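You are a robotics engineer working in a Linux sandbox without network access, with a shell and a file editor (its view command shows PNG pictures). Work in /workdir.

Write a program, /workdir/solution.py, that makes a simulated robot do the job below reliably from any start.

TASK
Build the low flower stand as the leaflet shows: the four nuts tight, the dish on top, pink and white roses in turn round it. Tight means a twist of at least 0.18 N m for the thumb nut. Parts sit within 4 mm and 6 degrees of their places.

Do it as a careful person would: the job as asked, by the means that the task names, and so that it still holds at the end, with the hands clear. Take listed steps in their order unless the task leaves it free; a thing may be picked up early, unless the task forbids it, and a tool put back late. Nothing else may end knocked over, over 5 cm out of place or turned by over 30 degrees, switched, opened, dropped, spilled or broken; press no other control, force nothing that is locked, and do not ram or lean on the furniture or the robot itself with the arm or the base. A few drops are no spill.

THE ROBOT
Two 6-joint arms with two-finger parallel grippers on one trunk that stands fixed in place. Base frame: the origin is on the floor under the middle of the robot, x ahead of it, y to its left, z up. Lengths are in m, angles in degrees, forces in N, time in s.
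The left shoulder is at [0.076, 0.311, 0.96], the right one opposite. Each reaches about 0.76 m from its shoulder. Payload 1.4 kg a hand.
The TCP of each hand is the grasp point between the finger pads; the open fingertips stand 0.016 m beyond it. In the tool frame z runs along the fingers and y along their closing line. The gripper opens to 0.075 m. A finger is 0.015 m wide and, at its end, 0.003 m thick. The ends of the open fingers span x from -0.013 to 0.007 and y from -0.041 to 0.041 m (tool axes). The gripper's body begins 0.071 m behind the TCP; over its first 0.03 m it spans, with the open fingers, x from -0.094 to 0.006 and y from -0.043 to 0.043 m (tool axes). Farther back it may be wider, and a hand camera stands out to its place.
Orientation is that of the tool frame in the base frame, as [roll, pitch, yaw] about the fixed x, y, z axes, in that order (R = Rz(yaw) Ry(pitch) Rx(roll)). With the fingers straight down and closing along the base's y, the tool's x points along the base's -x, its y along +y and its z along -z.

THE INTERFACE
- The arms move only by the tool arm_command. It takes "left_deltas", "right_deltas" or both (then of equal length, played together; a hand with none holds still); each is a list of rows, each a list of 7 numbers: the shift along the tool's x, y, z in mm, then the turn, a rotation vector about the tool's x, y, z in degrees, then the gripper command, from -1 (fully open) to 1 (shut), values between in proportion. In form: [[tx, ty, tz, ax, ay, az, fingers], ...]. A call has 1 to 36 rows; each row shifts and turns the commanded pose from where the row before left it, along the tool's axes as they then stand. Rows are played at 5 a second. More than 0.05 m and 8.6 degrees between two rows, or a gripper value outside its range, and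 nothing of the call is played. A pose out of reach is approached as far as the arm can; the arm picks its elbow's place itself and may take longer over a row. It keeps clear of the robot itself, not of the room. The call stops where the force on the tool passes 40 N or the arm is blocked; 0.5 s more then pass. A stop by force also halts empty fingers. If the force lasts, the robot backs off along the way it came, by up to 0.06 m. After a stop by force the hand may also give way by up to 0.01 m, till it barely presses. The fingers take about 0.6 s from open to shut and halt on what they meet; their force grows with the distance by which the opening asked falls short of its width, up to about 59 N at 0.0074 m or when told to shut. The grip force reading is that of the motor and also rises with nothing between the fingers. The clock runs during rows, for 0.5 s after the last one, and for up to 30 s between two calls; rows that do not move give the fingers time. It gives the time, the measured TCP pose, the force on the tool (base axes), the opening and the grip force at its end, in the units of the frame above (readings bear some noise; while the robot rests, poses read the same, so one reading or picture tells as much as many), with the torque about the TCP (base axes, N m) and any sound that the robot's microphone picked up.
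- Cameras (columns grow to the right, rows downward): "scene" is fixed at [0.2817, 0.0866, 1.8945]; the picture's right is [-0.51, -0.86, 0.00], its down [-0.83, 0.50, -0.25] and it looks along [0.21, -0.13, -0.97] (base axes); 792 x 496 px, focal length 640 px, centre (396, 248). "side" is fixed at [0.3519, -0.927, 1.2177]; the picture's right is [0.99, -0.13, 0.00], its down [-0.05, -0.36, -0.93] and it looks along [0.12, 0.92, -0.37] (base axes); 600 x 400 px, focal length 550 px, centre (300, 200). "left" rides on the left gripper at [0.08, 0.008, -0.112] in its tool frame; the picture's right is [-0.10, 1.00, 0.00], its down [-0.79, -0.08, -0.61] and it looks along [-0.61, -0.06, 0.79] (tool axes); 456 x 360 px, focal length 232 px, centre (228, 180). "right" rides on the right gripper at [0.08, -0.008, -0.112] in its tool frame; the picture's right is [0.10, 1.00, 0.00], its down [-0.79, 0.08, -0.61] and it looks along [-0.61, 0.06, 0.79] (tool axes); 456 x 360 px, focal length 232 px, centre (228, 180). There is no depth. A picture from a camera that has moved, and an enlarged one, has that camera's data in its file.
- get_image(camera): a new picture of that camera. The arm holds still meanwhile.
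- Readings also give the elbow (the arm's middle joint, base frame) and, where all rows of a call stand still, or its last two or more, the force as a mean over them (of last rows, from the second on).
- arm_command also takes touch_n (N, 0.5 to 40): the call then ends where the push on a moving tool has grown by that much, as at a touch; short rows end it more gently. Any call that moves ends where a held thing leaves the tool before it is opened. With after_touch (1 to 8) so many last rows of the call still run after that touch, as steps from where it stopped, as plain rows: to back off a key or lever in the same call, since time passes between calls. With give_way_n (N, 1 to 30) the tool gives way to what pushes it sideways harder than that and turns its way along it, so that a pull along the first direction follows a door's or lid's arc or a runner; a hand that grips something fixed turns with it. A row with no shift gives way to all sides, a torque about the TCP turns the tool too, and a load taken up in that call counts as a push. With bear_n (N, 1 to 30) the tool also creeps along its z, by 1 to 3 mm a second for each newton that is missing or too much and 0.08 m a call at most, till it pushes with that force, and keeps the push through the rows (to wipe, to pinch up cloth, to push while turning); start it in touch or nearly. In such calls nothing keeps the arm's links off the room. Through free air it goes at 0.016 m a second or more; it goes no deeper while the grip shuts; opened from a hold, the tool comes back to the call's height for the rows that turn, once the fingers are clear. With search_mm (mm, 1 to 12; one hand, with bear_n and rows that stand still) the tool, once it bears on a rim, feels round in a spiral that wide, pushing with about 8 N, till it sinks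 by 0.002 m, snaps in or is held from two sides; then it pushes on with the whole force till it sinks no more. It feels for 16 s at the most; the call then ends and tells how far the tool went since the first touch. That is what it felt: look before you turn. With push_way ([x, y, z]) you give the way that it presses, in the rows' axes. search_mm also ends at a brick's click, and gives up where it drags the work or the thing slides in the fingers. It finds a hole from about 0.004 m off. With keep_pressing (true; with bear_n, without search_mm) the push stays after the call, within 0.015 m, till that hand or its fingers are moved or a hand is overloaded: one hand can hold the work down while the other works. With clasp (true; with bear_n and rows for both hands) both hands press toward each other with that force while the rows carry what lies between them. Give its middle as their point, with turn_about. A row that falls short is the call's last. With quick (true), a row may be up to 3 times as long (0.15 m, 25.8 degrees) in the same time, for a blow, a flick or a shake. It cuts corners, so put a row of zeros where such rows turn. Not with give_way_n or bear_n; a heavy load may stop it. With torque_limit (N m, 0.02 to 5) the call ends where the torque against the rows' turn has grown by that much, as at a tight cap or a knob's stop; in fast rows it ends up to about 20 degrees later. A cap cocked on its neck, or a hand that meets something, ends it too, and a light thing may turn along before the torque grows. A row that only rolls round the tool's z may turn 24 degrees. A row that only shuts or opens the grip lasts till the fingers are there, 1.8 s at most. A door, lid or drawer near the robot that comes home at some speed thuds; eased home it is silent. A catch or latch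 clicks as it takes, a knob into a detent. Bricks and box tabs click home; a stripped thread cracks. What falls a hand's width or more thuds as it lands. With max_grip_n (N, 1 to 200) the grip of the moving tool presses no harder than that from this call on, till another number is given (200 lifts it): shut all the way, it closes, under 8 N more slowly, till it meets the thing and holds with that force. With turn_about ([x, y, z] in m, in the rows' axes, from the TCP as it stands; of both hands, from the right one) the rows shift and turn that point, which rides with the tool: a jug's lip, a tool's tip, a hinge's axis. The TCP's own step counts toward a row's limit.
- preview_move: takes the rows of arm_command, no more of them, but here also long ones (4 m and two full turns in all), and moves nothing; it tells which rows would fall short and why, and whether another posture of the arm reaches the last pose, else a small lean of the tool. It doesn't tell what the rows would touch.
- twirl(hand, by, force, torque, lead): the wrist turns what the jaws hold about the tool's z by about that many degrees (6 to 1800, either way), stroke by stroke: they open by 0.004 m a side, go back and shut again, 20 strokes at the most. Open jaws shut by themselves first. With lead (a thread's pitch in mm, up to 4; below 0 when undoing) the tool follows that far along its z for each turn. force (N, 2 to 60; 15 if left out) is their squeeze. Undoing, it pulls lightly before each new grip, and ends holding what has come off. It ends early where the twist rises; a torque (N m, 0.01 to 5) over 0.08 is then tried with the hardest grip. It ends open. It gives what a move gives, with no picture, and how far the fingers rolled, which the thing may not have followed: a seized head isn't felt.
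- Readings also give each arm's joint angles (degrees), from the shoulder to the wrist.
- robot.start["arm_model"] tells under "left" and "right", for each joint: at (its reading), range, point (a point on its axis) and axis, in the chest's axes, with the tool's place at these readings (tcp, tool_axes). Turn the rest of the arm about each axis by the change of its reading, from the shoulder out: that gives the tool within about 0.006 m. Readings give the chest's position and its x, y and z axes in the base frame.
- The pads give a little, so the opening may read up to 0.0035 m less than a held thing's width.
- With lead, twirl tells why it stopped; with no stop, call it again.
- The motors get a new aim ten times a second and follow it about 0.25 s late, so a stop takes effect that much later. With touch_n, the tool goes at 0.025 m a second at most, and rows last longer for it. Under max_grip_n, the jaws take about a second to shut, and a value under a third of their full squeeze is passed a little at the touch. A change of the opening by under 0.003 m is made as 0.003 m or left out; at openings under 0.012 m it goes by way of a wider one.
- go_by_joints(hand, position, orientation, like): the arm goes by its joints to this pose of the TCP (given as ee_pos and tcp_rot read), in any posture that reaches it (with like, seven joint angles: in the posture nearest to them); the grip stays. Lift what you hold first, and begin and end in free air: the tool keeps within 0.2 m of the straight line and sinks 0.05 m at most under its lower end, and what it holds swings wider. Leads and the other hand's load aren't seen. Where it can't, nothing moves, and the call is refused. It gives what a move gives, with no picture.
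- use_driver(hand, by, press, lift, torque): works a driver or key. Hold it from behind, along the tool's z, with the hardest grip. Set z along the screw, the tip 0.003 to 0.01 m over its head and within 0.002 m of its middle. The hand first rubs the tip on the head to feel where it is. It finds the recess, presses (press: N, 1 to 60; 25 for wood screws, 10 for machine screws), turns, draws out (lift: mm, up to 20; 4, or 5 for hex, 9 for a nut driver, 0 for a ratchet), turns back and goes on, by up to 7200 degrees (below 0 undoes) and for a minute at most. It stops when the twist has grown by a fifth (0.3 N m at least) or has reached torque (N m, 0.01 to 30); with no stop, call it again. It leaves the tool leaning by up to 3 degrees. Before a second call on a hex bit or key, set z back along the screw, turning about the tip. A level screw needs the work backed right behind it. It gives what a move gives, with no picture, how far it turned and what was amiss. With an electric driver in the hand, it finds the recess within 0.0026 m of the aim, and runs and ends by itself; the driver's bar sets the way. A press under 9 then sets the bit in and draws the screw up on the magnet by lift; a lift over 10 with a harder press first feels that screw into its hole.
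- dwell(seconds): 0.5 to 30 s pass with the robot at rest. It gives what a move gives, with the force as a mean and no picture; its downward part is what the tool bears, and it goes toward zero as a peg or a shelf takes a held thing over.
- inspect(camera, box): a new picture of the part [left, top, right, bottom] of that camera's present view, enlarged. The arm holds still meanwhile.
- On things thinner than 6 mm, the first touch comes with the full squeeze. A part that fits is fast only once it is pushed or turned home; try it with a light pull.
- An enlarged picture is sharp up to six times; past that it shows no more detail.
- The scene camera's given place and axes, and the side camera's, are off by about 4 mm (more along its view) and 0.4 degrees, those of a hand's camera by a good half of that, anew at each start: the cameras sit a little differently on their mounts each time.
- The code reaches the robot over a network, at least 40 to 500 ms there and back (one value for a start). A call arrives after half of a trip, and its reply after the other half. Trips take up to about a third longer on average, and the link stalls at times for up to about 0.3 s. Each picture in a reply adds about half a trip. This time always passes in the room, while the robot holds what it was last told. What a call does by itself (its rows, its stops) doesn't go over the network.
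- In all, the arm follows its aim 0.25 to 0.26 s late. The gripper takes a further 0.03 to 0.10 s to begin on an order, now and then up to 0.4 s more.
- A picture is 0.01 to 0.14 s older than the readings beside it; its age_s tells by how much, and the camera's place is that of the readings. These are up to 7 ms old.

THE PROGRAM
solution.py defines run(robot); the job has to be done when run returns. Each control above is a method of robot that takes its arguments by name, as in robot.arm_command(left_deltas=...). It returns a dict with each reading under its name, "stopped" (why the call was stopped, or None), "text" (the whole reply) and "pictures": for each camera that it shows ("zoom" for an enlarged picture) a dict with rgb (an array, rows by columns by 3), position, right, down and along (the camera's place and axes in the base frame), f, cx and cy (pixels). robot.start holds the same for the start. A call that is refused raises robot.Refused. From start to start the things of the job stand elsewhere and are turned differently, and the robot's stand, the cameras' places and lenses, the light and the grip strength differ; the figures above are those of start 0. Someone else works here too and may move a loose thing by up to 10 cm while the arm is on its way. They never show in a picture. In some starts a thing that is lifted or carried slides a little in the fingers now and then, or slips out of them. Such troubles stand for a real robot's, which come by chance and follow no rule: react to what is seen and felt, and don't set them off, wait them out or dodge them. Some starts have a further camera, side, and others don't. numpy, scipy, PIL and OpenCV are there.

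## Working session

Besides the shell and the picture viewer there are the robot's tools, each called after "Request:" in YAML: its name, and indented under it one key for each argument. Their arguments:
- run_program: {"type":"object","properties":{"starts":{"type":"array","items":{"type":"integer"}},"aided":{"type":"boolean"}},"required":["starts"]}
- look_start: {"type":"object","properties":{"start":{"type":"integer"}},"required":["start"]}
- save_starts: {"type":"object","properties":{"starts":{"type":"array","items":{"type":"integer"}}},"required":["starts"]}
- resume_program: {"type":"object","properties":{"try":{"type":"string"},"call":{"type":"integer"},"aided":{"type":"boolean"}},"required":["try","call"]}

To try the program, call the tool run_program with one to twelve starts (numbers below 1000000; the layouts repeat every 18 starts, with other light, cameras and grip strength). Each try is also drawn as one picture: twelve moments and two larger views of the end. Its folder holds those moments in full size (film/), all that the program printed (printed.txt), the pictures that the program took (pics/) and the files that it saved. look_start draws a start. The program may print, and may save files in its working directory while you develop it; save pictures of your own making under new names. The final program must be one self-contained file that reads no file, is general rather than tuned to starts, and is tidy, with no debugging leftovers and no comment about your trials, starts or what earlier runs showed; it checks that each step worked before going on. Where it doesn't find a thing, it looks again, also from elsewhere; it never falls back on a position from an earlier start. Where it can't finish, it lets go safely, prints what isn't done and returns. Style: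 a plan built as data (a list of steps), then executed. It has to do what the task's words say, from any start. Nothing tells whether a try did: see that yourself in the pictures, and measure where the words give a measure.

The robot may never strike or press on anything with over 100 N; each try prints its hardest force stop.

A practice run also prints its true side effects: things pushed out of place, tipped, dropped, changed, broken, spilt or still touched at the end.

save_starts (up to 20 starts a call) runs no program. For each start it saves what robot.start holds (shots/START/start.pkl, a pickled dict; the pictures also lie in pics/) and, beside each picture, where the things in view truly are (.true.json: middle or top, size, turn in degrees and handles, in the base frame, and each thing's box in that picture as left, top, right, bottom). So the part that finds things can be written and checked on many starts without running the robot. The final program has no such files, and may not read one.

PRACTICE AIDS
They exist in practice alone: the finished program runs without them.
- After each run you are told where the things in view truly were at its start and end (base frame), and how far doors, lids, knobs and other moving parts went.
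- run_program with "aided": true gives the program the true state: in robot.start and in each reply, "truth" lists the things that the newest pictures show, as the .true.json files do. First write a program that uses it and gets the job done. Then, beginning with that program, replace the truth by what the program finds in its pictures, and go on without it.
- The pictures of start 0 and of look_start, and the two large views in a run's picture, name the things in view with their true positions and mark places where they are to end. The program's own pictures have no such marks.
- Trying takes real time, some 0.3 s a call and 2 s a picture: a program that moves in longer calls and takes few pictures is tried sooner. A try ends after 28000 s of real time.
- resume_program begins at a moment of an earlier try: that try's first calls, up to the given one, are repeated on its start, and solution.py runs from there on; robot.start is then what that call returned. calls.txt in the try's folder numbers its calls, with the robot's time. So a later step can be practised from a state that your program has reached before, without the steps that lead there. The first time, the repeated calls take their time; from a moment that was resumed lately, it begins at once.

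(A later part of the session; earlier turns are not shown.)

```bash
cd /workdir; cat /tmp/t3.py; cat /tmp/w1.py; grep -n "def blind" -A25 dev/*.py /tmp/*.py | head -60
```

```text
exec(open('/workdir/dev/off.py').read())
blind();checkpoint=lambda *a:0
os.makedirs('/tmp/o%s'%sys.argv[1],exist_ok=True);os.chdir('/tmp/o%s'%sys.argv[1])
for s in map(int,sys.argv[1:]):
    w,f=layout(s);LOG('START',s);t0=time.time()
    w.room.park_both();go(w,PLAN[1:]);print(s,round(f.t),round(time.time()-t0),flush=True)
print(''.join(l for l in open('log.txt') if 'FAIL' in l or 'TROU' in l or 'RELAY' in l or 'START' in l or 'Error' in l))
exec(open('/workdir/dev/off.py').read())
_d="/tmp/o3_%d"%os.getpid() if os.environ.get("PAR") else "/tmp/o3";os.makedirs(_d,exist_ok=True);os.chdir(_d)
def load(run,call):
    w=restore(Fake(start(0)),run,call);return w
def why(w,part,grip,azs=AZIMUTHS):
    room=w.room
    for arm in room.arms:
        rows=[]
        for tilt in grip.tilts:
            for az in azs:
                H=part.T@hold(grip,az,tilt)
                lee=min(arm.chain.leeway(arm.solve(X)) for X in (H,backed(H,.05),shifted(H,UP*.03)))
                if lee<0: continue
                qs=[arm.solve(X) for X in (H,backed(H,.02),backed(H,.05))]
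                gaps={t.name:room.clearance(arm,qs,grip.opening*MM,[x for x in room.things if x is not t]+room.other(arm).bodies,False,slack=True).min() for t in room.things if t is not part and norm(t.p-part.p)<.3}
                tab=room.clearance(arm,qs,grip.opening*MM,room.things+room.other(arm).bodies,False,slack=True).min()
                k=min(gaps,key=gaps.get)
                rows.append((round(gaps[k]/MM,1),'table' if tab<=gaps[k]+1e-9 else k,tilt,az,round(lee/DEG),round(math.acos(-H[2,2])/DEG),round(w.ease(arm,part,H,grip.opening),2)))
        print(arm.side,len(rows),sorted(rows,reverse=True)[:6])
dev/off.py:54:def blind():
dev/off.py-55-    def look(self,arms,points=None,free=None):
dev/off.py-56-        r=getattr(self.robot,"_r",self.robot);r.t+=.7*len(arms);return {(None,t):(200,200) for t in self.things}
dev/off.py-57-    Room.look=look;Room.find_fingers=lambda s,a:True;Room.slide_of=lambda s,a:0
dev/off.py-58-    Handling.sits=lambda s,p,g,l=1:True
dev/off.py-59-    Arm.bear=lambda s,steps,point,dither=1,**k:s.play([s.solve(shifted(T,UP*f[2]*.0005))+s.offset(s.q) for T,f in steps],**k)
dev/off.py-60-    grip=Handling.grip;R=lambda s:getattr(s.room.robot,"_r",s.room.robot)
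dev/off.py-61-    def gr(self,o): R(self).width=(o.grip.width-.5)*MM;grip(self,o)
dev/off.py-62-    Handling.grip=gr
dev/off.py-63-    tg=Builder.tighten
dev/off.py-64-    Builder.tighten=lambda s,a,p:tg(s,a,p[:4]) or True
dev/off.py-65-    Builder.nut_height=lambda s,a,n,p:n.p[2]-p[2,3]
dev/off.py-66-    def review(s):
dev/off.py-67-        s.park_both()
dev/off.py-68-        for t in s.things:
dev/off.py-69-            if t.lost:
dev/off.py-70-                t.lost=False;l=min(RESTS[t.name] if t.name!='rose' else (66,180),key=lambda l:abs(l-lean_of(t.T)/DEG));b=math.atan2(t.T[1,2],t.T[0,2]) if l else yaw_of(t.T)
dev/off.py-71-                t.T=t.shape.rested(rot(UP*b)@rot((0,l*DEG,0)),np.append(apply(t.T,t.shape.bounds[0])[:2],TABLE))
dev/off.py-72-    Room.review=review
dev/off.py-73-    Arm.offset=lambda s,q,force=0:s.trim
```

```bash
cd /workdir; sed -n 1,520p /tmp/final_a.py
```

```text
"""Builds the low flower stand: posts, plate, nuts, dish and roses, in the leaflet's order.

The kit is modelled by its edges. Fitting these to the pictures tells where the parts stand, where the
hands truly are, and how a held part lies in the fingers. PLAN, at the end, lists the steps; each checks
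its result, and is tried again after a new look round where it has gone wrong.
"""
import collections
import contextlib
import copy
import functools
import itertools
import math

import cv2
import numpy as np
from scipy.linalg import block_diag
from scipy.spatial import ConvexHull, KDTree
from scipy.spatial.transform import Rotation

MM = 0.001
DEG = math.pi / 180
UP = np.array([0.0, 0.0, 1.0])


# ---------------------------------------------------------------- poses

def rot(vector):
    return cv2.Rodrigues(np.asarray(vector, float))[0]


def rotvec(R):
    sine = np.array([R[2, 1] - R[1, 2], R[0, 2] - R[2, 0], R[1, 0] - R[0, 1]]) / 2
    size, cosine = math.sqrt(sine @ sine), (R[0, 0] + R[1, 1] + R[2, 2] - 1) / 2
    if cosine < -0.9:
        return Rotation.from_matrix(R).as_rotvec()
    return sine * (math.atan2(size, cosine) / size if size > 1e-9 else 1.0)


def pose(R, p):
    T = np.eye(4)
    T[:3, :3], T[:3, 3] = R, p
    return T


def upright(p, yaw=0.0):
    return pose(rot(UP * yaw), p)


def spun(T, degrees):
    return T @ upright((0, 0, 0), degrees * DEG)


def inv(T):
    return pose(T[:3, :3].T, -T[:3, :3].T @ T[:3, 3])


def apply(T, points):
    return np.asarray(points, float) @ T[:3, :3].T + T[:3, 3]


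def shifted(T, step):
    return pose(T[:3, :3], T[:3, 3] + step)


def nudged(T, twist):
    """T shifted by twist[:3] and turned about its own origin by twist[3:], in base axes."""
    return pose(rot(twist[3:]) @ T[:3, :3], T[:3, 3] + twist[:3])


def twist_to(A, B):
    return np.concatenate([B[:3, 3] - A[:3, 3], rotvec(B[:3, :3] @ A[:3, :3].T)])


def yaw_of(T):
    return math.atan2(T[1, 0], T[0, 0])


def lean_of(T):
    return math.acos(np.clip(T[2, 2], -1, 1))


def wrap(angle, period=2 * math.pi):
    return (angle + period / 2) % period - period / 2


def norm(v):
    return np.linalg.norm(v, axis=-1)


def unit(v):
    return v / np.maximum(norm(v), 1e-12)[..., None]


def heading(angle):
    return np.array([math.cos(angle), math.sin(angle), 0.0])


# ---------------------------------------------------------------- shapes

CORNERS = [(1, 1), (-1, 1), (-1, -1), (1, -1)]
FACETS = unit(np.array([way for way in itertools.product((-1.0, 0.0, 1.0), repeat=3) if any(way)]))


class Shape:
    """Edges that a camera can see, and convex lumps that hide edges and stand in the way."""

    def __init__(self):
        self.lines, self.rings, self.skins, self.lumps, self.hulls = [], [], [], [], []

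    def lump(self, corners):
        corners = np.asarray(corners, float)
        planes = np.unique(ConvexHull(corners).equations.round(7), axis=0)
        middle = (corners.min(0) + corners.max(0)) / 2
        self.lumps.append((planes, middle, norm(corners - middle).max()))
        self.hulls.append(corners[ConvexHull(corners).simplices])
        return self

    def ball(self, middle, radius):
        self.lumps.append((np.column_stack([FACETS, -FACETS @ middle - radius]), middle, 1.15 * radius))
        return self

    def square(self, x, y, z, half_x, half_y):
        corners = [np.array([x + a * half_x, y + b * half_y, z]) for a, b in CORNERS]
        self.lines += [(corners[i - 1], corners[i]) for i in range(4)]
        return corners

    def box(self, x, y, half_x, half_y, low, high):
        below, above = (self.square(x, y, z, half_x, half_y) for z in (low, high))
        self.lines += list(zip(below, above))
        return self.lump(below + above)

    def ring(self, x, y, z, radius):
        self.rings.append((np.array([x, y, z]), radius))
        return self

    def lathe(self, profile, x=0.0, y=0.0, outline=True):
        """A convex solid of revolution; the profile lists (radius, height) from below."""
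        if outline:
            self.skins += [(np.array([x, y, 0.0]), a, b) for a, b in zip(profile, profile[1:])]
        angles = np.arange(16) * math.pi / 8
        return self.lump([(x + r * math.cos(a), y + r * math.sin(a), z) for r, z in profile for a in angles])

    def edges(self, eye, step):
        """Points on the edges as seen from eye, about step apart, and their directions."""
        points, ways = [np.zeros((0, 3))], [np.zeros((0, 3))]

        def spread(length, least=2):
            n = int(np.clip(round(length / step), least, 48))
            return (np.arange(n) + 0.5) / n

        for a, b in self.lines:
            s = 0.1 + 0.8 * spread(math.dist(a, b))
            points.append(a + s[:, None] * (b - a))
            ways.append(np.tile(b - a, (len(s), 1)))
        for middle, radius in self.rings:
            s = 2 * math.pi * spread(2 * math.pi * radius, 10)
            points.append(middle + radius * np.stack([np.cos(s), np.sin(s), 0 * s], 1))
            ways.append(np.stack([-np.sin(s), np.cos(s), 0 * s], 1))
        for middle, (r0, z0), (r1, z1) in self.skins:
            e = eye - middle
            cosine = (r0 + (r1 - r0) * (e[2] - z0) / (z1 - z0)) / max(math.hypot(e[0], e[1]), 1e-6)
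            if abs(cosine) < 1:
                s = spread(math.hypot(r1 - r0, z1 - z0), 1)
                for sign in (1, -1):
                    out = heading(math.atan2(e[1], e[0]) + sign * math.acos(cosine))
                    a, b = middle + r0 * out + z0 * UP, middle + r1 * out + z1 * UP
                    points.append(a + s[:, None] * (b - a))
                    ways.append(np.tile(b - a, (len(s), 1)))
        return np.vstack(points), unit(np.vstack(ways))

    def bounds(self):
        """A ball round all the lumps."""
        corners = np.array([middle + sign * radius for _, middle, radius in self.lumps for sign in (1, -1)])
        centre = (corners.min(0) + corners.max(0)) / 2
        return centre, max(math.dist(middle, centre) + radius for _, middle, radius in self.lumps)

    def surface(self):
        """Points all over the lumps, the closer together the smaller the lump."""
        points = []
        for triangles, (_, _, radius) in zip(self.hulls, self.lumps):
            step = np.clip(radius / 4, 5 * MM, 11 * MM)
            spread = [triangles.reshape(-1, 3)]
            for triangle in triangles:
                n = int(norm(triangle - np.roll(triangle, 1, 0)).max() / step) + 1
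                spread.append(np.array([(i, j, n - i - j) for i in range(n + 1) for j in range(n + 1 - i)]) @ triangle / n)
            spread = np.vstack(spread)
            points.append(spread[np.unique(np.round(spread / step), axis=0, return_index=True)[1]])
        return np.vstack(points)

    def size(self):
        """How far the shape reaches from its middle."""
        return norm(self.surface - (self.surface.min(0) + self.surface.max(0)) / 2).max()

    def rested(self, R, p):
        """The pose with these axes in which the shape has its middle over p, and its lowest point level with p."""
        points = self.surface @ R.T
        return pose(R, p - np.append((points.min(0) + points.max(0))[:2] / 2, points[:, 2].min()))

    def hides(self, points, eye, margin=-0.15 * MM):
        hidden = np.zeros(len(points), bool)
        rays = eye - points
        lengths = (rays * rays).sum(1)
        for planes, middle, radius in self.lumps:
            along = np.clip(((middle - points) * rays).sum(1) / lengths, 0, 1)
            near = np.flatnonzero(~hidden & (norm(points + along[:, None] * rays - middle) < radius + abs(margin)))
            if len(near):
                height = points[near] @ planes[:, :3].T + planes[:, 3] - margin
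                rate = rays[near] @ planes[:, :3].T
                t = -height / np.where(np.abs(rate) < 1e-12, 1e-12, rate)
                enter = np.where(rate < 0, t, 0).max(1)
                leave = np.where(rate >= 0, t, 1).min(1)
                hidden[near] = np.maximum(enter, 0) < np.minimum(leave, 1)
        return hidden

    def clearance(self, points, beyond):
        """A lower bound of each point's distance from the lumps; a rough one past beyond."""
        gap = np.full(len(points), 1.0)
        for planes, middle, radius in self.lumps:
            rough = norm(points - middle) - radius
            near = rough < beyond
            if near.any():
                rough[near] = np.maximum(rough[near], (points[near] @ planes[:, :3].T + planes[:, 3]).max(1))
            gap = np.minimum(gap, rough)
        return gap


class Body:
    """A shape at a pose. With a holder it rides on that body."""

    tint, lost = None, False

    def __init__(self, name, shape, T, holder=None, margin=-0.15 * MM):
        self.name, self.shape, self.holder, self.margin = name, shape, holder, margin
        self.T = T

    @property
    def T(self):
        return self.seat if self.holder is None else self.holder.T @ self.seat

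    @T.setter
    def T(self, T):
        self.seat = T if self.holder is None else inv(self.holder.T) @ T

    @property
    def p(self):
        return self.T[:3, 3]

    def ride(self, holder):
        T, self.holder = self.T, holder
        self.T = T

    def lineage(self):
        return [self] + (self.holder.lineage() if self.holder else [])


# ---------------------------------------------------------------- pictures

PAD = 120


def camera_pose(picture):
    u, _, v = np.linalg.svd(np.column_stack([picture["right"], picture["down"], picture["along"]]))
    return pose(u @ v, picture["position"])


class View:
    """One picture. Its camera is a Body, shared by all pictures taken from that very place."""

    def __init__(self, picture, camera, screens=()):
        self.rgb = np.asarray(picture["rgb"], np.float32)
        self.smooth = cv2.GaussianBlur(self.rgb, (0, 0), 0.7)
        self.f, self.centre = picture["f"], np.array([picture["cx"], picture["cy"]]) - 0.5
        self.size = np.array(self.rgb.shape[1::-1])
        self.camera, self.screens, self.maps = camera, list(screens), None

    def project(self, points):
        c = apply(inv(self.camera.T), points)
        return self.centre + self.f * c[..., :2] / np.maximum(c[..., 2:], 1e-3)

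    def pixels(self, length, point):
        """How many pixels a length at that point spans."""
        return length * self.f / norm(point - self.camera.p)

    def ray(self, pixel):
        flat = (np.asarray(pixel, float) - self.centre) / self.f
        return np.concatenate([flat, np.ones_like(flat[..., :1])], -1) @ self.camera.T[:3, :3].T

    def on_level(self, pixel, z):
        ray = self.ray(pixel)
        return self.camera.p + ray * (z - self.camera.p[2]) / ray[..., 2:]

    def colours(self, pixels):
        pixels = np.asarray(pixels, np.float32)
        grid = pixels.reshape(pixels.shape[0], -1, 2)
        found = cv2.remap(self.smooth, grid[..., 0], grid[..., 1], cv2.INTER_CUBIC, borderMode=cv2.BORDER_REPLICATE)
        return found.reshape(*pixels.shape[:-1], 3)

    def hue(self, points):
        """The usual colour at these points, without its brightness."""
        return unit(np.median(self.colours(self.project(points)), axis=0))

    def shows(self, points, bodies, border=4):
        pixels = self.project(points)
        seen = np.all((pixels > border) & (pixels < self.size - 1 - border), 1)
        seen &= (points - self.camera.p) @ self.camera.T[:3, 2] > 0.02
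        for body in itertools.chain(bodies, self.screens):
            if seen.any():
                back = inv(body.T)
                seen[seen] = ~body.shape.hides(apply(back, points[seen]), apply(back, self.camera.p), body.margin)
        return seen

    def outline(self, body, bodies, spacing=6.0):
        """The visible edge points of a body and their directions, in the body's frame."""
        eye = apply(inv(body.T), self.camera.p)
        points, ways = body.shape.edges(eye, spacing * max(norm(eye), 0.1) / self.f)
        keep = norm(np.cross(ways, unit(points - eye))) > 0.15
        keep[keep] = self.shows(apply(body.T, points[keep]), bodies)
        return points[keep], ways[keep]

    def trace(self, body, points, ways):
        """Pixels and edge normals of such points, and how a shift of each point moves its edge."""
        R = self.camera.T[:3, :3]
        world = apply(body.T, points)
        c = (world - self.camera.p) @ R
        flat = c[:, :2] / c[:, 2:]
        d = ways @ body.T[:3, :3].T @ R
        along = unit(d[:, :2] - flat * d[:, 2:])
        normals = along[:, ::-1] * [1, -1]
        slope = np.column_stack([normals, -(normals * flat).sum(1)]) * (self.f / c[:, 2:]) @ R.T
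        return self.centre + self.f * flat, normals, world, slope

    def find_edges(self, pixels, normals, reach):
        """For each pixel, how far along its normal the likeliest edge lies, and how sure that is."""
        offsets = np.arange(-int(2 * reach) - 3, int(2 * reach) + 4) * 1.0
        sideways = np.array([-1.5, 0, 1.5])[None, None, :, None] * (normals[:, ::-1] * [1, -1])[:, None, None]
        profile = self.colours(pixels[:, None, None] + offsets[None, :, None, None] * normals[:, None, None]
                               + sideways).mean(2)
        steep = norm(profile[:, 2:] - profile[:, :-2]) / 2
        before, here, after = steep[:, :-2], steep[:, 1:-1], steep[:, 2:]
        where = offsets[2:-2] + 0.5 * (before - after) / np.minimum(before - 2 * here + after, -1e-6)
        sure = here ** 2 / (here ** 2 + 6.0 ** 2) * ((here >= before) & (here > after) & (here > 2.5))
        best = np.argmax(sure * np.exp(-0.5 * (where / reach) ** 2) * (1 + here / 100), 1)
        rows = np.arange(len(pixels))
        return np.where(sure[rows, best] > 0, where[rows, best], 99.0), sure[rows, best]

    def edge_maps(self):
        """For twelve directions, how much each pixel looks like an edge with that normal."""
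        if self.maps is None:
            dx, dy = (cv2.Sobel(self.smooth, cv2.CV_32F, *d, scale=1 / 8) for d in ((1, 0), (0, 1)))
            xx, xy, yy = (dx * dx).sum(2), (dx * dy).sum(2), (dy * dy).sum(2)
            self.maps = []
            for k in range(12):
                c, s = math.cos(k * math.pi / 12), math.sin(k * math.pi / 12)
                power = np.maximum(c * c * xx + 2 * c * s * xy + s * s * yy, 0)
                fits = power / (power + 8.0 ** 2) * (power / (xx + yy + 1e-3)) ** 3
                fits = cv2.GaussianBlur(fits, (0, 0), 0.8) - 0.7 * cv2.GaussianBlur(fits, (0, 0), 4.0)
                self.maps.append(np.pad(fits, PAD))
        return self.maps

    def best_shift(self, pixels, normals, reach):
        """The shift of up to reach pixels that lays these edges best on the picture's, and its score."""
        reach = int(min(reach, PAD - 20))
        maps = self.edge_maps()
        bins = np.round(np.arctan2(normals[:, 1], normals[:, 0]) * 12 / math.pi).astype(int) % 12
        score = np.zeros((2 * reach + 1, 2 * reach + 1), np.float32)
        corners = np.clip(np.round(pixels), -19, self.size + 18).astype(int) + PAD - reach
        for k, (x, y) in zip(bins, corners):
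            score += maps[k][y:y + 2 * reach + 1, x:x + 2 * reach + 1]
        y, x = np.mgrid[-reach:reach + 1, -reach:reach + 1]
        score *= 1 - 0.15 * (x ** 2 + y ** 2) / reach ** 2
        best = np.unravel_index(np.argmax(score), score.shape)
        return np.array([x[best], y[best]], float), float(score[best])


def doubt(shift, turn, height=None, lean=None):
    """The covariance of a pose in base axes, from standard deviations in mm and degrees."""
    height, lean = shift if height is None else height, turn if lean is None else lean
    return np.diag([shift * MM, shift * MM, height * MM, lean * DEG, lean * DEG, turn * DEG]) ** 2


def fit(views, targets, bodies, free, reaches=(4, 3, 2, 1.5, 1.2, 1.0), first=None):
    """Move the free bodies till the targets' edges lie on those in the views.

    free maps each to the doubt of its first seat. Returns, for each view and target, how many
    edge points are in sight and how many of them were found.
    """
    slots = {body: slice(6 * i, 6 * i + 6) for i, body in enumerate(free)}
    first = first or {body: body.seat for body in free}
    trust = block_diag(*[np.linalg.inv(covariance) for covariance in free.values()])
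    for turn, reach in enumerate(reaches):
        if turn % 2 == 0:
            outlines = {(v, b): v.outline(b, bodies) for v in views for b in targets}
        matches = []
        for (view, body), (points, ways) in outlines.items():
            if len(points):
                pixels, normals, _, _ = view.trace(body, points, ways)
                offsets, sure = view.find_edges(pixels, normals, reach)
                matches.append((view, body, points, ways, pixels + offsets[:, None] * normals, sure))
        for _ in range(2):
            H = trust.copy()
            g = trust @ np.concatenate([twist_to(body.T, body.T @ inv(body.seat) @ first[body]) for body in free])
            counts = {}
            for view, body, points, ways, found, sure in matches:
                pixels, normals, world, slope = view.trace(body, points, ways)
                error = ((found - pixels) * normals).sum(1)
                weight = sure / (1 + (error / (0.5 * reach)) ** 2) ** 2 / 0.7 ** 2
                A = np.zeros((len(points), len(trust)))
                for movers, sign in ((body.lineage(), 1), (view.camera.lineage(), -1)):
                    for mover in filter(slots.get, movers):
                        A[:, slots[mover]] += sign * np.hstack([slope, np.cross(world - mover.p, slope)])
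                H += A.T @ (A * weight[:, None])
                g += A.T @ (weight * error)
                counts[view, body] = (len(points), int(((np.abs(error) < 1.0) & (sure > 0.2)).sum()))
            step = np.linalg.solve(H, g)
            for body, slot in slots.items():
                body.T = nudged(body.T, step[slot])
    covariance = np.linalg.inv(H)
    for body, slot in slots.items():
        body.doubt = covariance[slot, slot]
    return counts


def seek(view, mover, covariance, targets, bodies, reach, guesses=None, tries=1):
    """Move one body till the targets lie on their edges, which may be up to reach pixels from a guess."""
    first, centre, found = mover.seat, mover.p, []
    outlines = [(b, *view.outline(b, bodies, 5.0)) for b in targets]
    if sum(len(points) for _, points, _ in outlines) < 8:
        return 0, 0
    for mover.T in guesses or [mover.T]:
        traces = [view.trace(*outline) for outline in outlines]
        pixels, normals, world = (np.vstack([t[i] for t in traces]) for i in range(3))
        shift, score = view.best_shift(pixels, normals, reach)
        point, sign = world.mean(0), -1 if mover in view.camera.lineage() else 1
        slopes = (view.project(point + MM * np.eye(3)) - view.project(point)).T / MM
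        A = sign * np.hstack([slopes, np.cross(point - centre, slopes)])
        found.append((score, nudged(mover.T, covariance @ A.T @ np.linalg.solve(A @ covariance @ A.T + np.eye(2), shift))))
    results = []
    for _, mover.T in sorted(found, key=lambda f: -f[0])[:tries]:
        counts = fit([view], targets, bodies, {mover: covariance}, (3, 2.5, 2, 1.5, 1.2, 1), {mover: first})
        results.append((tally(counts), mover.seat, mover.doubt))
    count, mover.seat, mover.doubt = max(results, key=lambda r: r[0][1])
    return count


def tally(counts, view=None, body=None):
    """Edge points in sight and edge points found, of one view or body or of all."""
    rows = [n for (v, b), n in counts.items() if view in (None, v) and body in (None, b)]
    return sum(n[0] for n in rows), sum(n[1] for n in rows)
# ---------------------------------------------------------------- kinematics

JOINTS = [0, 1, 3, 4, 5, 6]
AXES = np.eye(3)[[2, 1, 1, 1, 2, 0]]
STRAIGHT = np.array([0, 0, 90, 0, 90, 0]) * DEG


def hand(azimuth, tilt, p):
    """A tool pose whose fingers close level and lean by tilt from straight down toward azimuth."""
    return pose(rot(UP * azimuth) @ rot([0, -tilt, 0]) @ np.diag([-1.0, 1.0, -1.0]), p)


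def turned(axis, angle):
    c, s = math.cos(angle), math.sin(angle)
    if axis[2]:
        return np.array([[c, -s, 0], [s, c, 0], [0, 0, 1]])
    if axis[1]:
        return np.array([[c, 0, s], [0, 1, 0], [-s, 0, c]])
    return np.array([[1, 0, 0], [0, c, -s], [0, s, c]])


class Chain:
    """An arm's links. Angles count from the posture with the forearm and the fingers straight ahead."""

    def __init__(self, model, chest):
        points, axes = np.array(model["point"])[JOINTS] + chest, unit(np.array(model["axis"])[JOINTS])
        T = np.eye(4)
        for i, change in enumerate(STRAIGHT - np.array(model["at"])[JOINTS] * DEG):
            R = rot(axes[i] * change)
            joint = pose(R, points[i] - R @ points[i])
            points[i], axes[i] = apply(T, points[i]), T[:3, :3] @ axes[i]
            T = T @ joint
        tcp = apply(T, np.array(model["tcp"]) + chest)
        self.signs = np.round((axes * AXES).sum(1))
        self.limits = np.sort((np.array(model["range"])[JOINTS] * DEG - STRAIGHT[:, None]) * self.signs[:, None])
        points[0, 2], points[:, 1], points[4, 2] = points[1, 2], points[0, 1], points[5, 2]
        points[5] = points[4]
        self.origin = points[0]
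        self.links = np.diff(np.vstack([points, tcp]), axis=0)
        self.ahead = hand(0, math.pi / 2, np.zeros(3))[:3, :3]

    def frames(self, q):
        """The joints' places followed by the TCP, the joints' axes, and the tool's axes."""
        R, points, axes = np.eye(3), [self.origin], []
        for axis, angle, link in zip(AXES, q, self.links):
            R = R @ turned(axis, angle)
            axes.append(R @ axis)
            points.append(points[-1] + R @ link)
        return np.array(points), np.array(axes), R @ self.ahead

    def tool(self, q):
        points, _, R = self.frames(q)
        return pose(R, points[-1])

    def jacobian(self, q, point=None):
        points, axes, _ = self.frames(q)
        return np.vstack([np.cross(axes, (points[-1] if point is None else point) - points[:-1]).T, axes.T])

    def angles(self, T):
        """The elbow-up joint angles for a tool pose; the elbow is straight if it lies too far."""
        R = T[:3, :3] @ self.ahead.T
        wrist = T[:3, 3] - R @ self.links[5] - self.origin
        swing = math.atan2(wrist[1], wrist[0])
        R = turned(AXES[0], -swing) @ R
        pitch, yaw = math.atan2(-R[2, 0], R[0, 0]), math.asin(max(-1, min(1, R[1, 0])))
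        reach = (complex(math.hypot(wrist[0], wrist[1]) - self.links[0, 0], -wrist[2])
                 - complex(self.links[3, 0], -self.links[3, 2]) * complex(math.cos(pitch), math.sin(pitch)))
        upper, fore = (complex(link[0], -link[2]) for link in self.links[1:3])
        cosine = (abs(reach) ** 2 - abs(upper) ** 2 - abs(fore) ** 2) / (2 * abs(upper * fore))
```

```bash
cd /workdir; export OMP_NUM_THREADS=1; sed -i 's/    Room.look=look;/    Room.find_holes=lambda s,d:s.park_both()\n    Room.look=look;/' dev/off.py; (python /tmp/t3.py 5 > /tmp/t3_5.txt 2>&1 &) ; (python /tmp/t3.py 12 > /tmp/t3_12.txt 2>&1 &); sed -n 520,1010p /tmp/final_a.py
```

```text
        cosine = (abs(reach) ** 2 - abs(upper) ** 2 - abs(fore) ** 2) / (2 * abs(upper * fore))
        elbow = math.acos(max(-1, min(1, cosine))) - np.angle(fore / upper)
        shoulder = np.angle(reach / (upper + fore * complex(math.cos(elbow), math.sin(elbow))))
        return np.array([swing, shoulder, elbow, wrap(pitch - shoulder - elbow), yaw, math.atan2(-R[1, 2], R[1, 1])])

    def leeway(self, q):
        """The least angle between a joint and its end, or between the elbow and its stretched state."""
        stretched = -math.atan2(self.links[2, 0], self.links[2, 2])
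        return min((q - self.limits[:, 0]).min(), (self.limits[:, 1] - q).min(), (q[2] - stretched - 14 * DEG) / 2)


# ---------------------------------------------------------------- the kit, in mm

def turned_part(profile, shape=None, outline=True):
    return (shape or Shape()).lathe(np.array(profile) * MM, outline=outline)


def block(half_x, half_y, height):
    return Shape().box(0, 0, half_x * MM, half_y * MM, 0, height * MM)


TABLE = 0.74
SOCKETS = [np.array([a * 66, b * 66, 0]) * MM for a, b in CORNERS]
HOLES = [58 * MM * heading((22.5 + 45 * k) * DEG) for k in range(8)]
POST_SLOTS = [np.array([x, 0, 8]) * MM for x in (-81, -27, 27, 81)]
ROSE_SLOTS = [np.array([x, y, 8]) * MM for x in (-90, -30, 30, 90) for y in (-30, 30)]
SOCKET_TOP, SOCKET_FLOOR, SHOULDER, STUD_TIP = 40 * MM, 4 * MM, 170 * MM, 184 * MM
PLATE_TOP, BOSS_TOP, FOAM, STEM_DEPTH = 3 * MM, 23 * MM, 58 * MM, 26 * MM
THREAD, PITCH = 6 * MM, 1 * MM
# N m as the motors read it: the 0.18 that is asked for, and a margin for their friction that one reading or two need
TIGHT, FAIRLY_TIGHT = 0.33, 0.25


def base_shape():
    shape = block(82.5, 82.5, 20)
    for x, y, _ in SOCKETS:
        shape.box(x, y, 11 * MM, 11 * MM, 20 * MM, SOCKET_TOP).square(x, y, SOCKET_TOP, 6.15 * MM, 6.15 * MM)
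    return shape


def plate_shape():
    shape = turned_part([(18, 3), (18, 18.5), (14.7, 23)], block(80, 80, 3))
    shape.ring(0, 0, PLATE_TOP, 18 * MM).ring(0, 0, BOSS_TOP, 14.7 * MM)
    for x, y, _ in SOCKETS:
        shape.ring(x, y, PLATE_TOP, 3.75 * MM)
    return shape


def dish_shape():
    shape = Shape()
    for profile in ([(33.8, 0), (33.8, 21)], [(33.8, 21), (66, 26), (70.5, 33), (79.1, 58)], [(12, 58), (12, 80.7)],
                    [(14.8, 80.7), (17.8, 88.5)]):
        turned_part(profile, shape)
    turned_part([(17.8, 88.5), (20, 95), (10, 104)], shape, outline=False)
    for radius, z in ((18.5, 0), (33.8, 0), (33.8, 21), (66, 26), (79.2, 58.7), (75.7, 58.7), (12, 58), (14.8, 80.7)):
        shape.ring(0, 0, z * MM, radius * MM)
    for x, y, _ in HOLES:
        shape.ring(x, y, FOAM, 4 * MM)
    return shape


def rose_shape():
    shape = turned_part([(14.6, 36.6), (16.3, 43)], turned_part([(3.3, 0.5), (3.3, 36.6)]))
    turned_part([(16.3, 43), (19, 49), (10, 57)], shape, outline=False)
    return shape.ring(0, 0, 0, 2.7 * MM).ring(0, 0, 36.6 * MM, 14.6 * MM)


def nut_shape():
    shape = turned_part([(12.4, 0), (12.4, 13.3), (10.9, 16.8), (6.4, 20.6), (2, 22)])
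    return shape.ring(0, 0, 0, 12.4 * MM).ring(0, 0, 13.3 * MM, 12.4 * MM)


def post_shape():
    shape = Shape().box(0, 0, 6 * MM, 6 * MM, 1 * MM, SHOULDER)
    shape.square(0, 0, 0, 5 * MM, 5 * MM)
    shape.lines += [(np.array([6 * a, 6 * b, 0]) * MM, np.array([6 * a, 6 * b, 18]) * MM) for a, b in CORNERS]
    return turned_part([(2.9, 170), (2.9, 180), (0.8, 184)], shape)


def leaflet_shape():
    shape = Shape()
    left, right = (np.array([(0, y, 0), (102, y, 280), (204, y, 0)]) * MM for y in (207, -207))
    shape.lines += [(left[0], right[0]), (left[0], left[1]), (right[0], right[1]), (left[1], right[1])]
    return shape.lump(np.vstack([left, right]))


SHAPES = {"base": base_shape(), "plate": plate_shape(), "dish": dish_shape(), "rose": rose_shape(), "nut": nut_shape(),
          "post": post_shape(), "post rack": block(110, 30, 41), "rose rack": block(115.5, 52.7, 28),
          "leaflet": leaflet_shape()}
# The leans (degrees) at which a loose part comes to rest, first the one at which it is set down; and rarer leans, most of them against other things.
RESTS = {"post": (90, 0), "plate": (0,), "nut": (0, 90, 180), "dish": (0, 18, 39, 147), "rose": (66, 0, 180)}
PROPPED = {"post": (80,), "plate": (10, 20, 32), "nut": (168,), "dish": (), "rose": (95, 120, 150)}

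TRUNK = Body("trunk", Shape().box(0, 0, 0.176, 0.44, 0.5, 0.868).box(0.06, 0.305, 0.054, 0.054, 0.86, 1.02)
             .box(0.06, -0.305, 0.054, 0.054, 0.86, 1.02), np.eye(4))


@functools.lru_cache(maxsize=None)
def gripper_shape(opening):
    """The fingers, their carriers and the housing in the tool frame, at an opening in whole mm."""
    shape = Shape()
    for side in (1, -1):
        def corners(*rows):
            return [np.array([x, side * (opening / 2 + y), z]) * MM for x, y, z in rows]
        tip = corners((6.2, 0, 15), (-5.7, 0, 15), (6.2, 2.9, 15), (-5.7, 2.9, 15))
        knee = corners((-27.5, 0, -14), (5.9, 7.8, -11.4), (6, 0, -14), (-27.5, 5, -14))
        root = corners((5.8, 26, -54.5), (6, 0, -55), (-80, 0, -55), (-80, 22, -55))
        shape.lump(tip + knee).lump(knee + root)
        shape.lines += [(tip[0], tip[1]), (tip[1], knee[0]), (tip[2], knee[1]), (knee[1], root[0]), (tip[0], tip[2])]
    for half, near, far in ((max(opening / 2 + 28, 45), -55, -71), (45, -71, -101)):
        shape.lump(np.array(list(itertools.product((-94, 7), (-half, half), (near, far)))) * MM)
    return shape


# ---------------------------------------------------------------- spotting things by their colours

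GRID = np.stack(np.meshgrid(np.arange(0.05, 1.0, 0.003), np.arange(-0.75, 0.8, 0.003), indexing="ij"), -1)


def ramp(x, low, high):
    return np.clip((x - low) / (high - low), 0, 1)


def tints(rgb):
    """How much each place of a view from above looks like each tint."""
    r, g, b = np.moveaxis(rgb, -1, 0)
    bright = np.maximum((r + g + b) / 3, 1)
    ground = cv2.morphologyEx(cv2.GaussianBlur(bright, (0, 0), 2), cv2.MORPH_OPEN, np.ones((61, 61)))
    light, warm = ramp(bright / ground, 1.3, 1.7), ramp((r - b) / bright, 0.16, 0.34)
    dark = (1 - light) * (1 - warm)
    return {"dark": dark * ramp(ground, 170, 140), "any": 1 - dark, "gold": 0.4 * (1 - dark) + 0.6 * warm,
            "pale": light * (1 - ramp((r - b) / bright, 0.18, 0.3)), "green": ramp((2 * g - r - b) / bright, 0.35, 0.55),
            "bright": ramp(bright / np.percentile(bright, 25), 1.3, 1.7)}


def dyed(name, rgb):
    """How much these colours look like a rose's stem or, for the other parts, like anything but grey."""
    r, g, b = np.moveaxis(rgb, -1, 0) / (rgb.mean(-1) + 10)
    return ramp(g - np.maximum(r, b), 0.08, 0.22) if name == "rose" else ramp(np.ptp([r, g, b], axis=0), 0.3, 0.6)


def stud_shows(view, T):
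    """From 1, if a thin stud shows at the top end of a post at T, to -1, if it shows at the foot."""
    across = np.outer([0, -4.5 * MM, 4.5 * MM], unit(np.cross(T[:3, 2], T[:3, 3] - view.camera.p)))
    ends = apply(T, np.outer([172, 174, 176, 178, 180, -2, -4, -6, -8, -10], UP * MM))
    strip = view.colours(view.project(ends[:, None] + across))
    top, foot = norm(strip[:, 1:] - strip[:, :1]).min(1).reshape(2, -1).mean(1)
    return np.clip(float(top - foot) / 40, -1, 1)


def underside_shows(view, p):
    """How much the level place round p looks like a nut's underside: an even face with a hole in it."""
    hole, *face = (view.colours(view.project(p + np.pad(circle(radius, 12), ((0, 0), (0, 1))) * MM)) for radius in (1.5, 5.5, 9))
    face = np.vstack(face)
    spread, contrast = (np.percentile(norm(colours - np.median(face, 0)), 75) for colours in (face, hole))
    return ramp(spread, 22, 10) * ramp(contrast, 10, 25)


def oblong(half_x, half_y, n):
    """Points round an oblong, n a side."""
    s = np.linspace(-1, 1, n, endpoint=False)
    one = np.ones(n)
    return np.vstack([np.column_stack(side) for side in ((s, one), (one, -s), (-s, -one), (-one, s))]) * [half_x, half_y]


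def circle(radius, n):
    return np.array([radius * heading(2 * math.pi * k / n)[:2] for k in range(n)])


def patch(half_x, half_y, rim):
    inside = np.vstack([oblong(half_x - 7, half_y - 7, 7), oblong(0.6 * half_x, 0.3 * half_y, 2)])
    return inside, oblong(half_x + rim, half_y + rim, 6)


# name: tint, level (mm), angle after which it looks the same (degrees), points of that tint, points on the table
LOOKS = {
    "dish": ("green", 58, 0, np.vstack([circle(68, 16), circle(42, 8)]), circle(90, 20)),
    "plate": ("any", 3, 90, *patch(80, 80, 8)),
    "base": ("pale", 20, 90, np.vstack([oblong(74, 40, 3), oblong(40, 74, 3)]), oblong(92, 92, 6)),
    "rose rack": ("any", 24, 180, *patch(115, 52, 15)),
    "post rack": ("gold", 32, 180, *patch(112, 31, 12)),
    "leaflet": ("bright", 0, 360, np.array([(12, y) for y in range(-190, 191, 38)]),
                np.array([(-12, y) for y in range(-200, 201, 80)] + [(x, y) for x in range(10, 41, 6) for y in (-245, 245)])),
    "nut": ("gold", 12, 0, np.vstack([circle(7, 8), circle(3, 4)]), circle(20, 12)),
}


def spot(view, name, known, where=True):
    """Scores and poses at which a thing may stand on the table, in what the known bodies leave in sight."""
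    tint, level, period, inside, outside = LOOKS[name]
    points = np.dstack([GRID, np.full(GRID.shape[:2], TABLE + level * MM)])
    maps = tints(view.colours(view.project(points)))
    coarse = points[::2, ::2]
    seen = view.shows(coarse.reshape(-1, 3), known).reshape(coarse.shape[:2]).astype(np.uint8)
    seen = cv2.erode(cv2.resize(seen, GRID.shape[1::-1], interpolation=cv2.INTER_NEAREST), np.ones((3, 3))) > 0
    layers = [(np.pad(np.where(seen, maps[t], unseen), 90).astype(np.float32), offsets)
              for t, unseen, offsets in ((tint, 0.2, inside), ("dark", 0.7, outside))]
    yaws = np.arange(-period / 2, period / 2 + 0.1, 4) * DEG
    scores = np.full((len(yaws), *seen.shape), -1, np.float32)
    for score, yaw in zip(scores, yaws):
        for layer, offsets in layers:
            cells = np.round(offsets @ rot(UP * yaw)[:2, :2].T / 3).astype(int) + 90
            score += sum(layer[i:i + len(score), j:j + score.shape[1]] for i, j in cells) / len(cells)
        score[:] = cv2.GaussianBlur(score, (0, 0), 1.0)
    best, found = np.where(where, scores.max(0), -1), []
    while len(found) < 4 and best.max() > max([0.45] + [score - 0.3 for score, _ in found]):
        i, j = np.unravel_index(np.argmax(best), best.shape)
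        found.append((float(best[i, j]), upright((*GRID[i, j], TABLE), yaws[np.argmax(scores[:, i, j])])))
        best[norm(GRID - GRID[i, j]) < 0.8 * np.median(norm(outside)) * MM] = -1
    return found


# ---------------------------------------------------------------- an arm

STIFFNESS = np.array([75.0, 75.0, 75.0, 10.0, 10.0, 10.0])
FRICTION = np.array([0.25, 0.8, 0.6, 0.65, 0.35, 0.45]) * DEG
SHIVER = FRICTION * [1, 1, -1, 1, -1, 1]
LINK_WEIGHTS = [14.0, 10.0, 4.5, 4.0, 6.0]
WIDE = 75 * MM
WANDER = doubt(1.0, 0.15)


class Trouble(Exception):
    """A step did not work."""


class Arm:
    """Moves one arm, and learns from pictures how far its hand lies from where the motors put it."""

    def __init__(self, robot, side):
        self.robot, self.side, self.sign = robot, side, 1 if side == "left" else -1
        self.chain = Chain(robot.start["arm_model"][side], np.array(robot.start["chest position"]))
        # joint offsets, sag of three joints for each N m, shift of the shoulder, wander of the hand
        self.errors = np.zeros(18)
        self.doubt = block_diag(np.diag(np.array([0.7, 1, 1, 2.5, 2, 2.5, 0.08, 0.15, 0.4]) * DEG) ** 2,
                                np.eye(3) * (7 * MM) ** 2, WANDER)
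        self.hand = Body(side + " hand", None, np.eye(4), margin=1 * MM)
        self.links = Body(side + " arm", None, np.eye(4), margin=8 * MM)
        self.bodies = [self.hand, self.links]
        self.held, self.grip, self.load, self.slide, self.empty = None, None, 0.0, 0.0, 0.0
        self.trim, self.q, self.fingers, self.reply = np.zeros(6), None, -1.0, None
        self.note(robot.start)
        mount = inv(self.reading) @ camera_pose(robot.start["pictures"][side])
        self.camera = Body(side, None, self.hand.T @ mount, self.hand)
        self.rest = hand(self.sign * 50 * DEG, 70 * DEG, (0.27, self.sign * 0.54, 1.1))
        self.aim, self.in_step, self.rows = self.q, False, []
        self.draw_links()

    def note(self, reply):
        """Take in the readings of a reply."""
        self.reading = pose(Rotation.from_euler("xyz", reply[self.side + "_tcp_rot"], degrees=True).as_matrix(),
                            reply[self.side + "_ee_pos"])
        q = self.chain.angles(self.reading)
        keep = np.ones(18)
        keep[12:] = 0.97 * math.exp(-norm(q - self.q) / 0.3) if self.q is not None else 0
        self.errors *= keep
        self.doubt *= np.outer(keep, keep)
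        self.doubt[12:, 12:] += (1 - keep[-1] ** 2) * WANDER
        self.q, self.opening = q, reply[self.side + "_opening"]
        self.wrench = np.concatenate([reply[self.side + "_contact_force"], reply[self.side + "_ft_torque"]])
        self.hand.shape, self.hand.T = gripper_shape(round(self.opening / MM)), self.pose_at(q)

    def balls(self, q):
        """Middles and radii of balls that cover the links and the camera, in the base frame."""
        (_, shoulder, elbow, pitch, wrist, _, tcp), axes, R = self.chain.frames(q + self.errors[:6])
        eye, strut = self.camera.seat[:3, 3] - 12 * MM * self.camera.seat[:3, 2], np.array([-0.02, 0, -0.121])
        rows = [(shoulder + s * (elbow - shoulder), 0.05) for s in (0.2, 0.4, 0.6, 0.8, 1)]
        rows += [(elbow + s * (pitch - elbow), 0.05) for s in (0.2, 0.4, 0.6, 0.8, 1)]
        rows += [(wrist, 0.04), (wrist + 0.06 * axes[4], 0.045), (wrist + 0.045 * R[:, 2], 0.04), (tcp + R @ eye, 0.016)]
        rows += [(tcp + R @ (strut + s * (eye - strut)), 0.008) for s in np.linspace(0, 0.85, 7)]
        return np.array([p for p, _ in rows]) + self.errors[9:12], np.array([r for _, r in rows])

    def draw_links(self):
        self.links.shape = Shape()
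        for middle, radius in zip(*self.balls(self.q)):
            self.links.shape.ball(middle, radius)

    def burden(self, q):
        """The torques that gravity puts on the shoulder, elbow and wrist."""
        points, axes, _ = self.chain.frames(q)
        middles = np.vstack([(points[1:4] + points[2:5]) / 2, points[4], (points[5] + points[6]) / 2, points[6]])
        weights = np.array(LINK_WEIGHTS + [self.load])
        return np.array([weights[j - 1:] @ (middles[j - 1:] - points[j]) @ np.cross(axes[j], UP) for j in (1, 2, 3)])

    def pose_at(self, q):
        """Where the hand truly is when the motors read q."""
        q = q + self.errors[:6] + np.pad(self.errors[6:9] * self.burden(q), (1, 2))
        return nudged(shifted(self.chain.tool(q), self.errors[9:12]), self.errors[12:])

    def solve(self, T):
        """The readings at which the hand truly is at T."""
        q = self.chain.angles(nudged(shifted(T, -self.errors[9:12]), -self.errors[12:])) - self.errors[:6]
        return q - np.pad(self.errors[6:9] * self.burden(q), (1, 2))

    def sway(self):
        """How the hand's pose changes with the errors."""
        J = self.chain.jacobian(self.q + self.errors[:6])
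        return np.hstack([J, J[:, 1:4] * self.burden(self.q), np.eye(6)[:, :3], np.eye(6)])

    def hand_doubt(self):
        return self.sway() @ self.doubt @ self.sway().T

    def learn(self):
        """Take over the pose and the doubt that a fit has given the hand."""
        before = self.hand_doubt()
        gain = self.doubt @ self.sway().T @ np.linalg.inv(before)
        self.errors += gain @ twist_to(self.pose_at(self.q), self.hand.T)
        self.doubt -= gain @ (before - self.hand.doubt) @ gain.T
        self.doubt[12:, 12:] += doubt(0.3, 0.06)
        self.hand.T = self.pose_at(self.q)
        self.draw_links()

    def offset(self, q, force=(0, 0, 0)):
        """How far past q the motors must aim to bear the load and to push with that force."""
        return self.trim + self.chain.jacobian(q)[:3].T @ (self.load * UP + force) / STIFFNESS

    def bear(self, steps, point, dither=1.0, **options):
        """Go through (hand pose, force) steps, pushing at a point of the tool frame and shivering against the friction."""
        aims = []
        for i, (T, force) in enumerate(steps):
            q = self.solve(T)
            J = self.chain.jacobian(q, apply(self.chain.tool(q), point))
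            aims.append(q + self.offset(q) + 1.1 * J[:3].T @ force / STIFFNESS + (-1) ** i * dither * SHIVER)
        return self.play(aims, **options)

    def play(self, aims, later=False, **options):
        """Send the motors through these aims, now or with the next ones. Returns why they were stopped, if they were."""
        here = self.chain.tool(self.aim)
        for aim in np.clip(aims, *(self.chain.limits + [1 * DEG, -1 * DEG]).T):
            steps = twist_to(here, self.chain.tool(aim))
            n = int(max(norm(steps[:3]) / 0.046, norm(steps[3:]) / (8.1 * DEG)) / (3 if options.get("quick") else 1)) + 1
            for k in range(1, n + 1):
                there = self.chain.tool(self.aim + (aim - self.aim) * k / n)
                step, here = inv(here) @ there, there
                self.rows.append([*(step[:3, 3] / MM).round(6).tolist(), *(rotvec(step[:3, :3]) / DEG).round(6).tolist(), self.fingers])
            self.aim = aim
        while self.rows and not later:
            rows, self.rows = self.rows[:36], self.rows[36:]
            self.reply = self.robot.arm_command(**{self.side + "_deltas": rows}, **options)
            self.note(self.reply)
            self.draw_links()
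            stop = self.reply["stopped"] or next((key for key in self.reply if "out of reach" in key), None)
            if stop:
                self.aim, self.in_step, self.rows = self.q, False, []
            if self.held and (self.opening < self.empty or "left the tool" in str(stop)):
                part, self.rows = self.held, []
                self.release(None)
                part.lost = True
                raise Trouble(f"the {part.name} has slipped out of the fingers")
            if stop:
                return stop
        return None

    def get_in_step(self, anyway=False):
        """Rows are relative, so the motors' aim is set anew to a known one after a stop, and now and then."""
        if anyway or not self.in_step:
            aim = self.q + self.offset(self.q)
            T = self.chain.tool(aim)
            with contextlib.suppress(self.robot.Refused):
                self.note(self.robot.go_by_joints(hand=self.side, position=T[:3, 3].tolist(), orientation=Rotation.from_matrix(
                    T[:3, :3]).as_euler("xyz", degrees=True).tolist()))
                self.aim, self.in_step = aim, True

    def follow(self, path, pace=0.03, force=(0, 0, 0), **options):
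        """Go along joint poses, easing in and out, at up to pace m a row and ahead of the friction."""
        path = np.array(path)
        tools = [self.chain.tool(q) for q in path]
        steps = np.array([twist_to(a, b) for a, b in zip(tools, tools[1:])])
        lengths = np.cumsum(np.concatenate([[0], np.hypot(norm(steps[:, :3]), 0.25 * norm(steps[:, 3:])) + 1e-9]))
        n = int(1.25 * lengths[-1] / pace) + 2
        s = np.linspace(0, 1, n + 1)
        s = (s - 0.09 * np.sin(2 * math.pi * s)) * lengths[-1]
        qs = np.column_stack([np.interp(s, lengths, path[:, j]) for j in range(6)])
        ahead = FRICTION * np.tanh(np.diff(qs, axis=0) * min(n, 6) / (0.25 * DEG))
        return self.play([q + self.offset(q, force) + lead for q, lead in zip(qs[1:], ahead)], **options)

    def line(self, start, end):
        steps = twist_to(start, end)
        n = int(norm(steps[:3]) / 0.01 + norm(steps[3:]) / 0.05) + 2
        return [self.solve(nudged(start, s * steps)) for s in np.linspace(0, 1, n)]

    def glide(self, T, pace=0.008, **options):
        return self.follow(self.line(self.hand.T, T), pace, **options)

    def shiver(self, q, force=(0, 0, 0), size=1.6, rows=10):
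        """Come to rest at q by a dying shiver, which leaves no joint stuck far from its aim."""
        aim = q + self.offset(q, force)
        return self.play([aim + (-1) ** i * a * SHIVER for i, a in enumerate(np.linspace(size, 0.3, rows))] + [aim])

    def settle(self, T, within=1.0 * MM, tries=4, centre=np.eye(4)):
        """Bring the hand to T in free air."""
        q = self.solve(T)
        for attempt in range(tries):
            miss = twist_to(self.hand.T @ centre, T @ centre)
            if math.hypot(norm(miss[:2]), 0.3 * miss[2]) < within and norm(miss[3:]) < 0.7 * DEG:
                break
            if attempt and norm(miss[:3]) > 5 * MM:
                self.trim = np.zeros(6)
                self.get_in_step(anyway=True)
            self.shiver(q)
            self.learn_trim(q)

    def learn_trim(self, q):
        self.trim = np.clip(self.trim + 0.5 * (q - self.q), -2 * FRICTION, 2 * FRICTION)

    def open_to(self, opening, later=False):
        self.get_in_step()
        self.fingers = float(np.clip(1 - 2 * opening / WIDE, -1, 1))
        self.play([self.aim], later)

    def shut(self, force):
        """Shut the fingers, and wait till they press."""
        self.fingers, aim = 1.0, self.q + self.offset(self.q)
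        for _ in range(4):
            self.play([aim] * 3, max_grip_n=force)
            if self.reply[self.side + "_gripper_force"] > force / 2:
                break

    def carry(self, part, grip):
        """Take on a gripped part. The fingers are asked to close no farther than its squeeze needs."""
        part.ride(self.hand)
        asked = self.opening - max(3.5, grip.squeeze / 8) * MM if self.opening > 20 * MM else 0
        self.fingers, self.empty = 1 - 2 * asked / WIDE, max(self.opening - 4 * MM, asked + 0.7 * MM)
        self.held, self.grip, self.load, self.slide = part, grip, grip.weight, grip.slide * MM

    def release(self, holder):
        self.held.ride(holder)
        self.held, self.load = None, 0.0


# ---------------------------------------------------------------- what stands where

ON_TABLE = doubt(5, 4, 0.01, 0.01)
DICE = np.random.default_rng(0)
CROWN = np.pad(circle(9, 12), ((0, 0), (0, 1)), constant_values=54) * MM
CONTENTS = {"post rack": ("post", POST_SLOTS), "rose rack": ("rose", ROSE_SLOTS)}


class Room:
    """The things on the table, as the cameras show them."""

    def __init__(self, robot):
        self.robot, self.things, self.tabletop, self.earlier = robot, [], None, None
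        self.arms = [Arm(robot, "left"), Arm(robot, "right")]
        self.scene = Body("scene", None, camera_pose(robot.start["pictures"]["scene"]))
        self.lenses = {camera: View(robot.start["pictures"][camera.name], camera)
                       for camera in [self.scene] + [arm.camera for arm in self.arms]}

    def named(self, name):
        return [thing for thing in self.things if thing.name == name]

    def marks(self):
        """The things whose edges are known well enough to measure by."""
        return [thing for thing in self.things if thing.name != "leaflet" and not thing.lost]

    def other(self, arm):
        return self.arms[arm is self.arms[0]]

    def view(self, camera, points=None, border=12):
        """A new picture, enlarged to these points if there are any."""
        screens = [arm.hand for arm in self.arms] + [arm.links for arm in self.arms if arm.camera is not camera]
        if points is None:
            return View(self.robot.get_image(camera=camera.name)["pictures"][camera.name], camera, screens)
        lens = self.lenses[camera]
        pixels = np.clip(lens.project(np.array(points)), 0, lens.size)
        half = lens.size / 2 * np.clip(((np.ptp(pixels, axis=0) + 2 * border) / lens.size).max(), 1 / 6, 1)
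        middle = np.clip((pixels.min(0) + pixels.max(0)) / 2, half, lens.size - half)
        box = np.round(np.concatenate([middle - half, middle + half])).astype(int).tolist()
        return View(self.robot.inspect(camera=camera.name, box=box)["pictures"]["zoom"], camera, screens)

    def close_up(self, camera, things, border=12):
        return self.view(camera, np.vstack([apply(thing.T, thing.shape.surface) for thing in things]), border)

    def family(self, thing):
        return [body for body in self.things if thing in body.lineage()]

    def add(self, name):
        thing = Body(name, SHAPES[name], upright((0, 0, 0)))
        part, slots = CONTENTS.get(name, (None, []))
        self.things += [thing] + [Body(part, SHAPES[part], upright(slot), thing) for slot in slots]
        return thing

    def outlined(self, thing):
        """A thing and what rides on it, but for the roses, whose petals have no set outline."""
        return [body for body in self.family(thing) if body is thing or body.name != "rose"]

    def find(self, thing, view, where=True):
        """Look for a thing that stands on the table. Returns whether it was found."""
        family, first, results = self.family(thing), thing.T, []
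        for score, thing.T in spot(view, thing.name, [body for body in self.things if body not in family], where):
            turns = (0,) if thing.name == "nut" else range(-20, 25, 5) if thing.name == "dish" else (-3, 0, 3)
```

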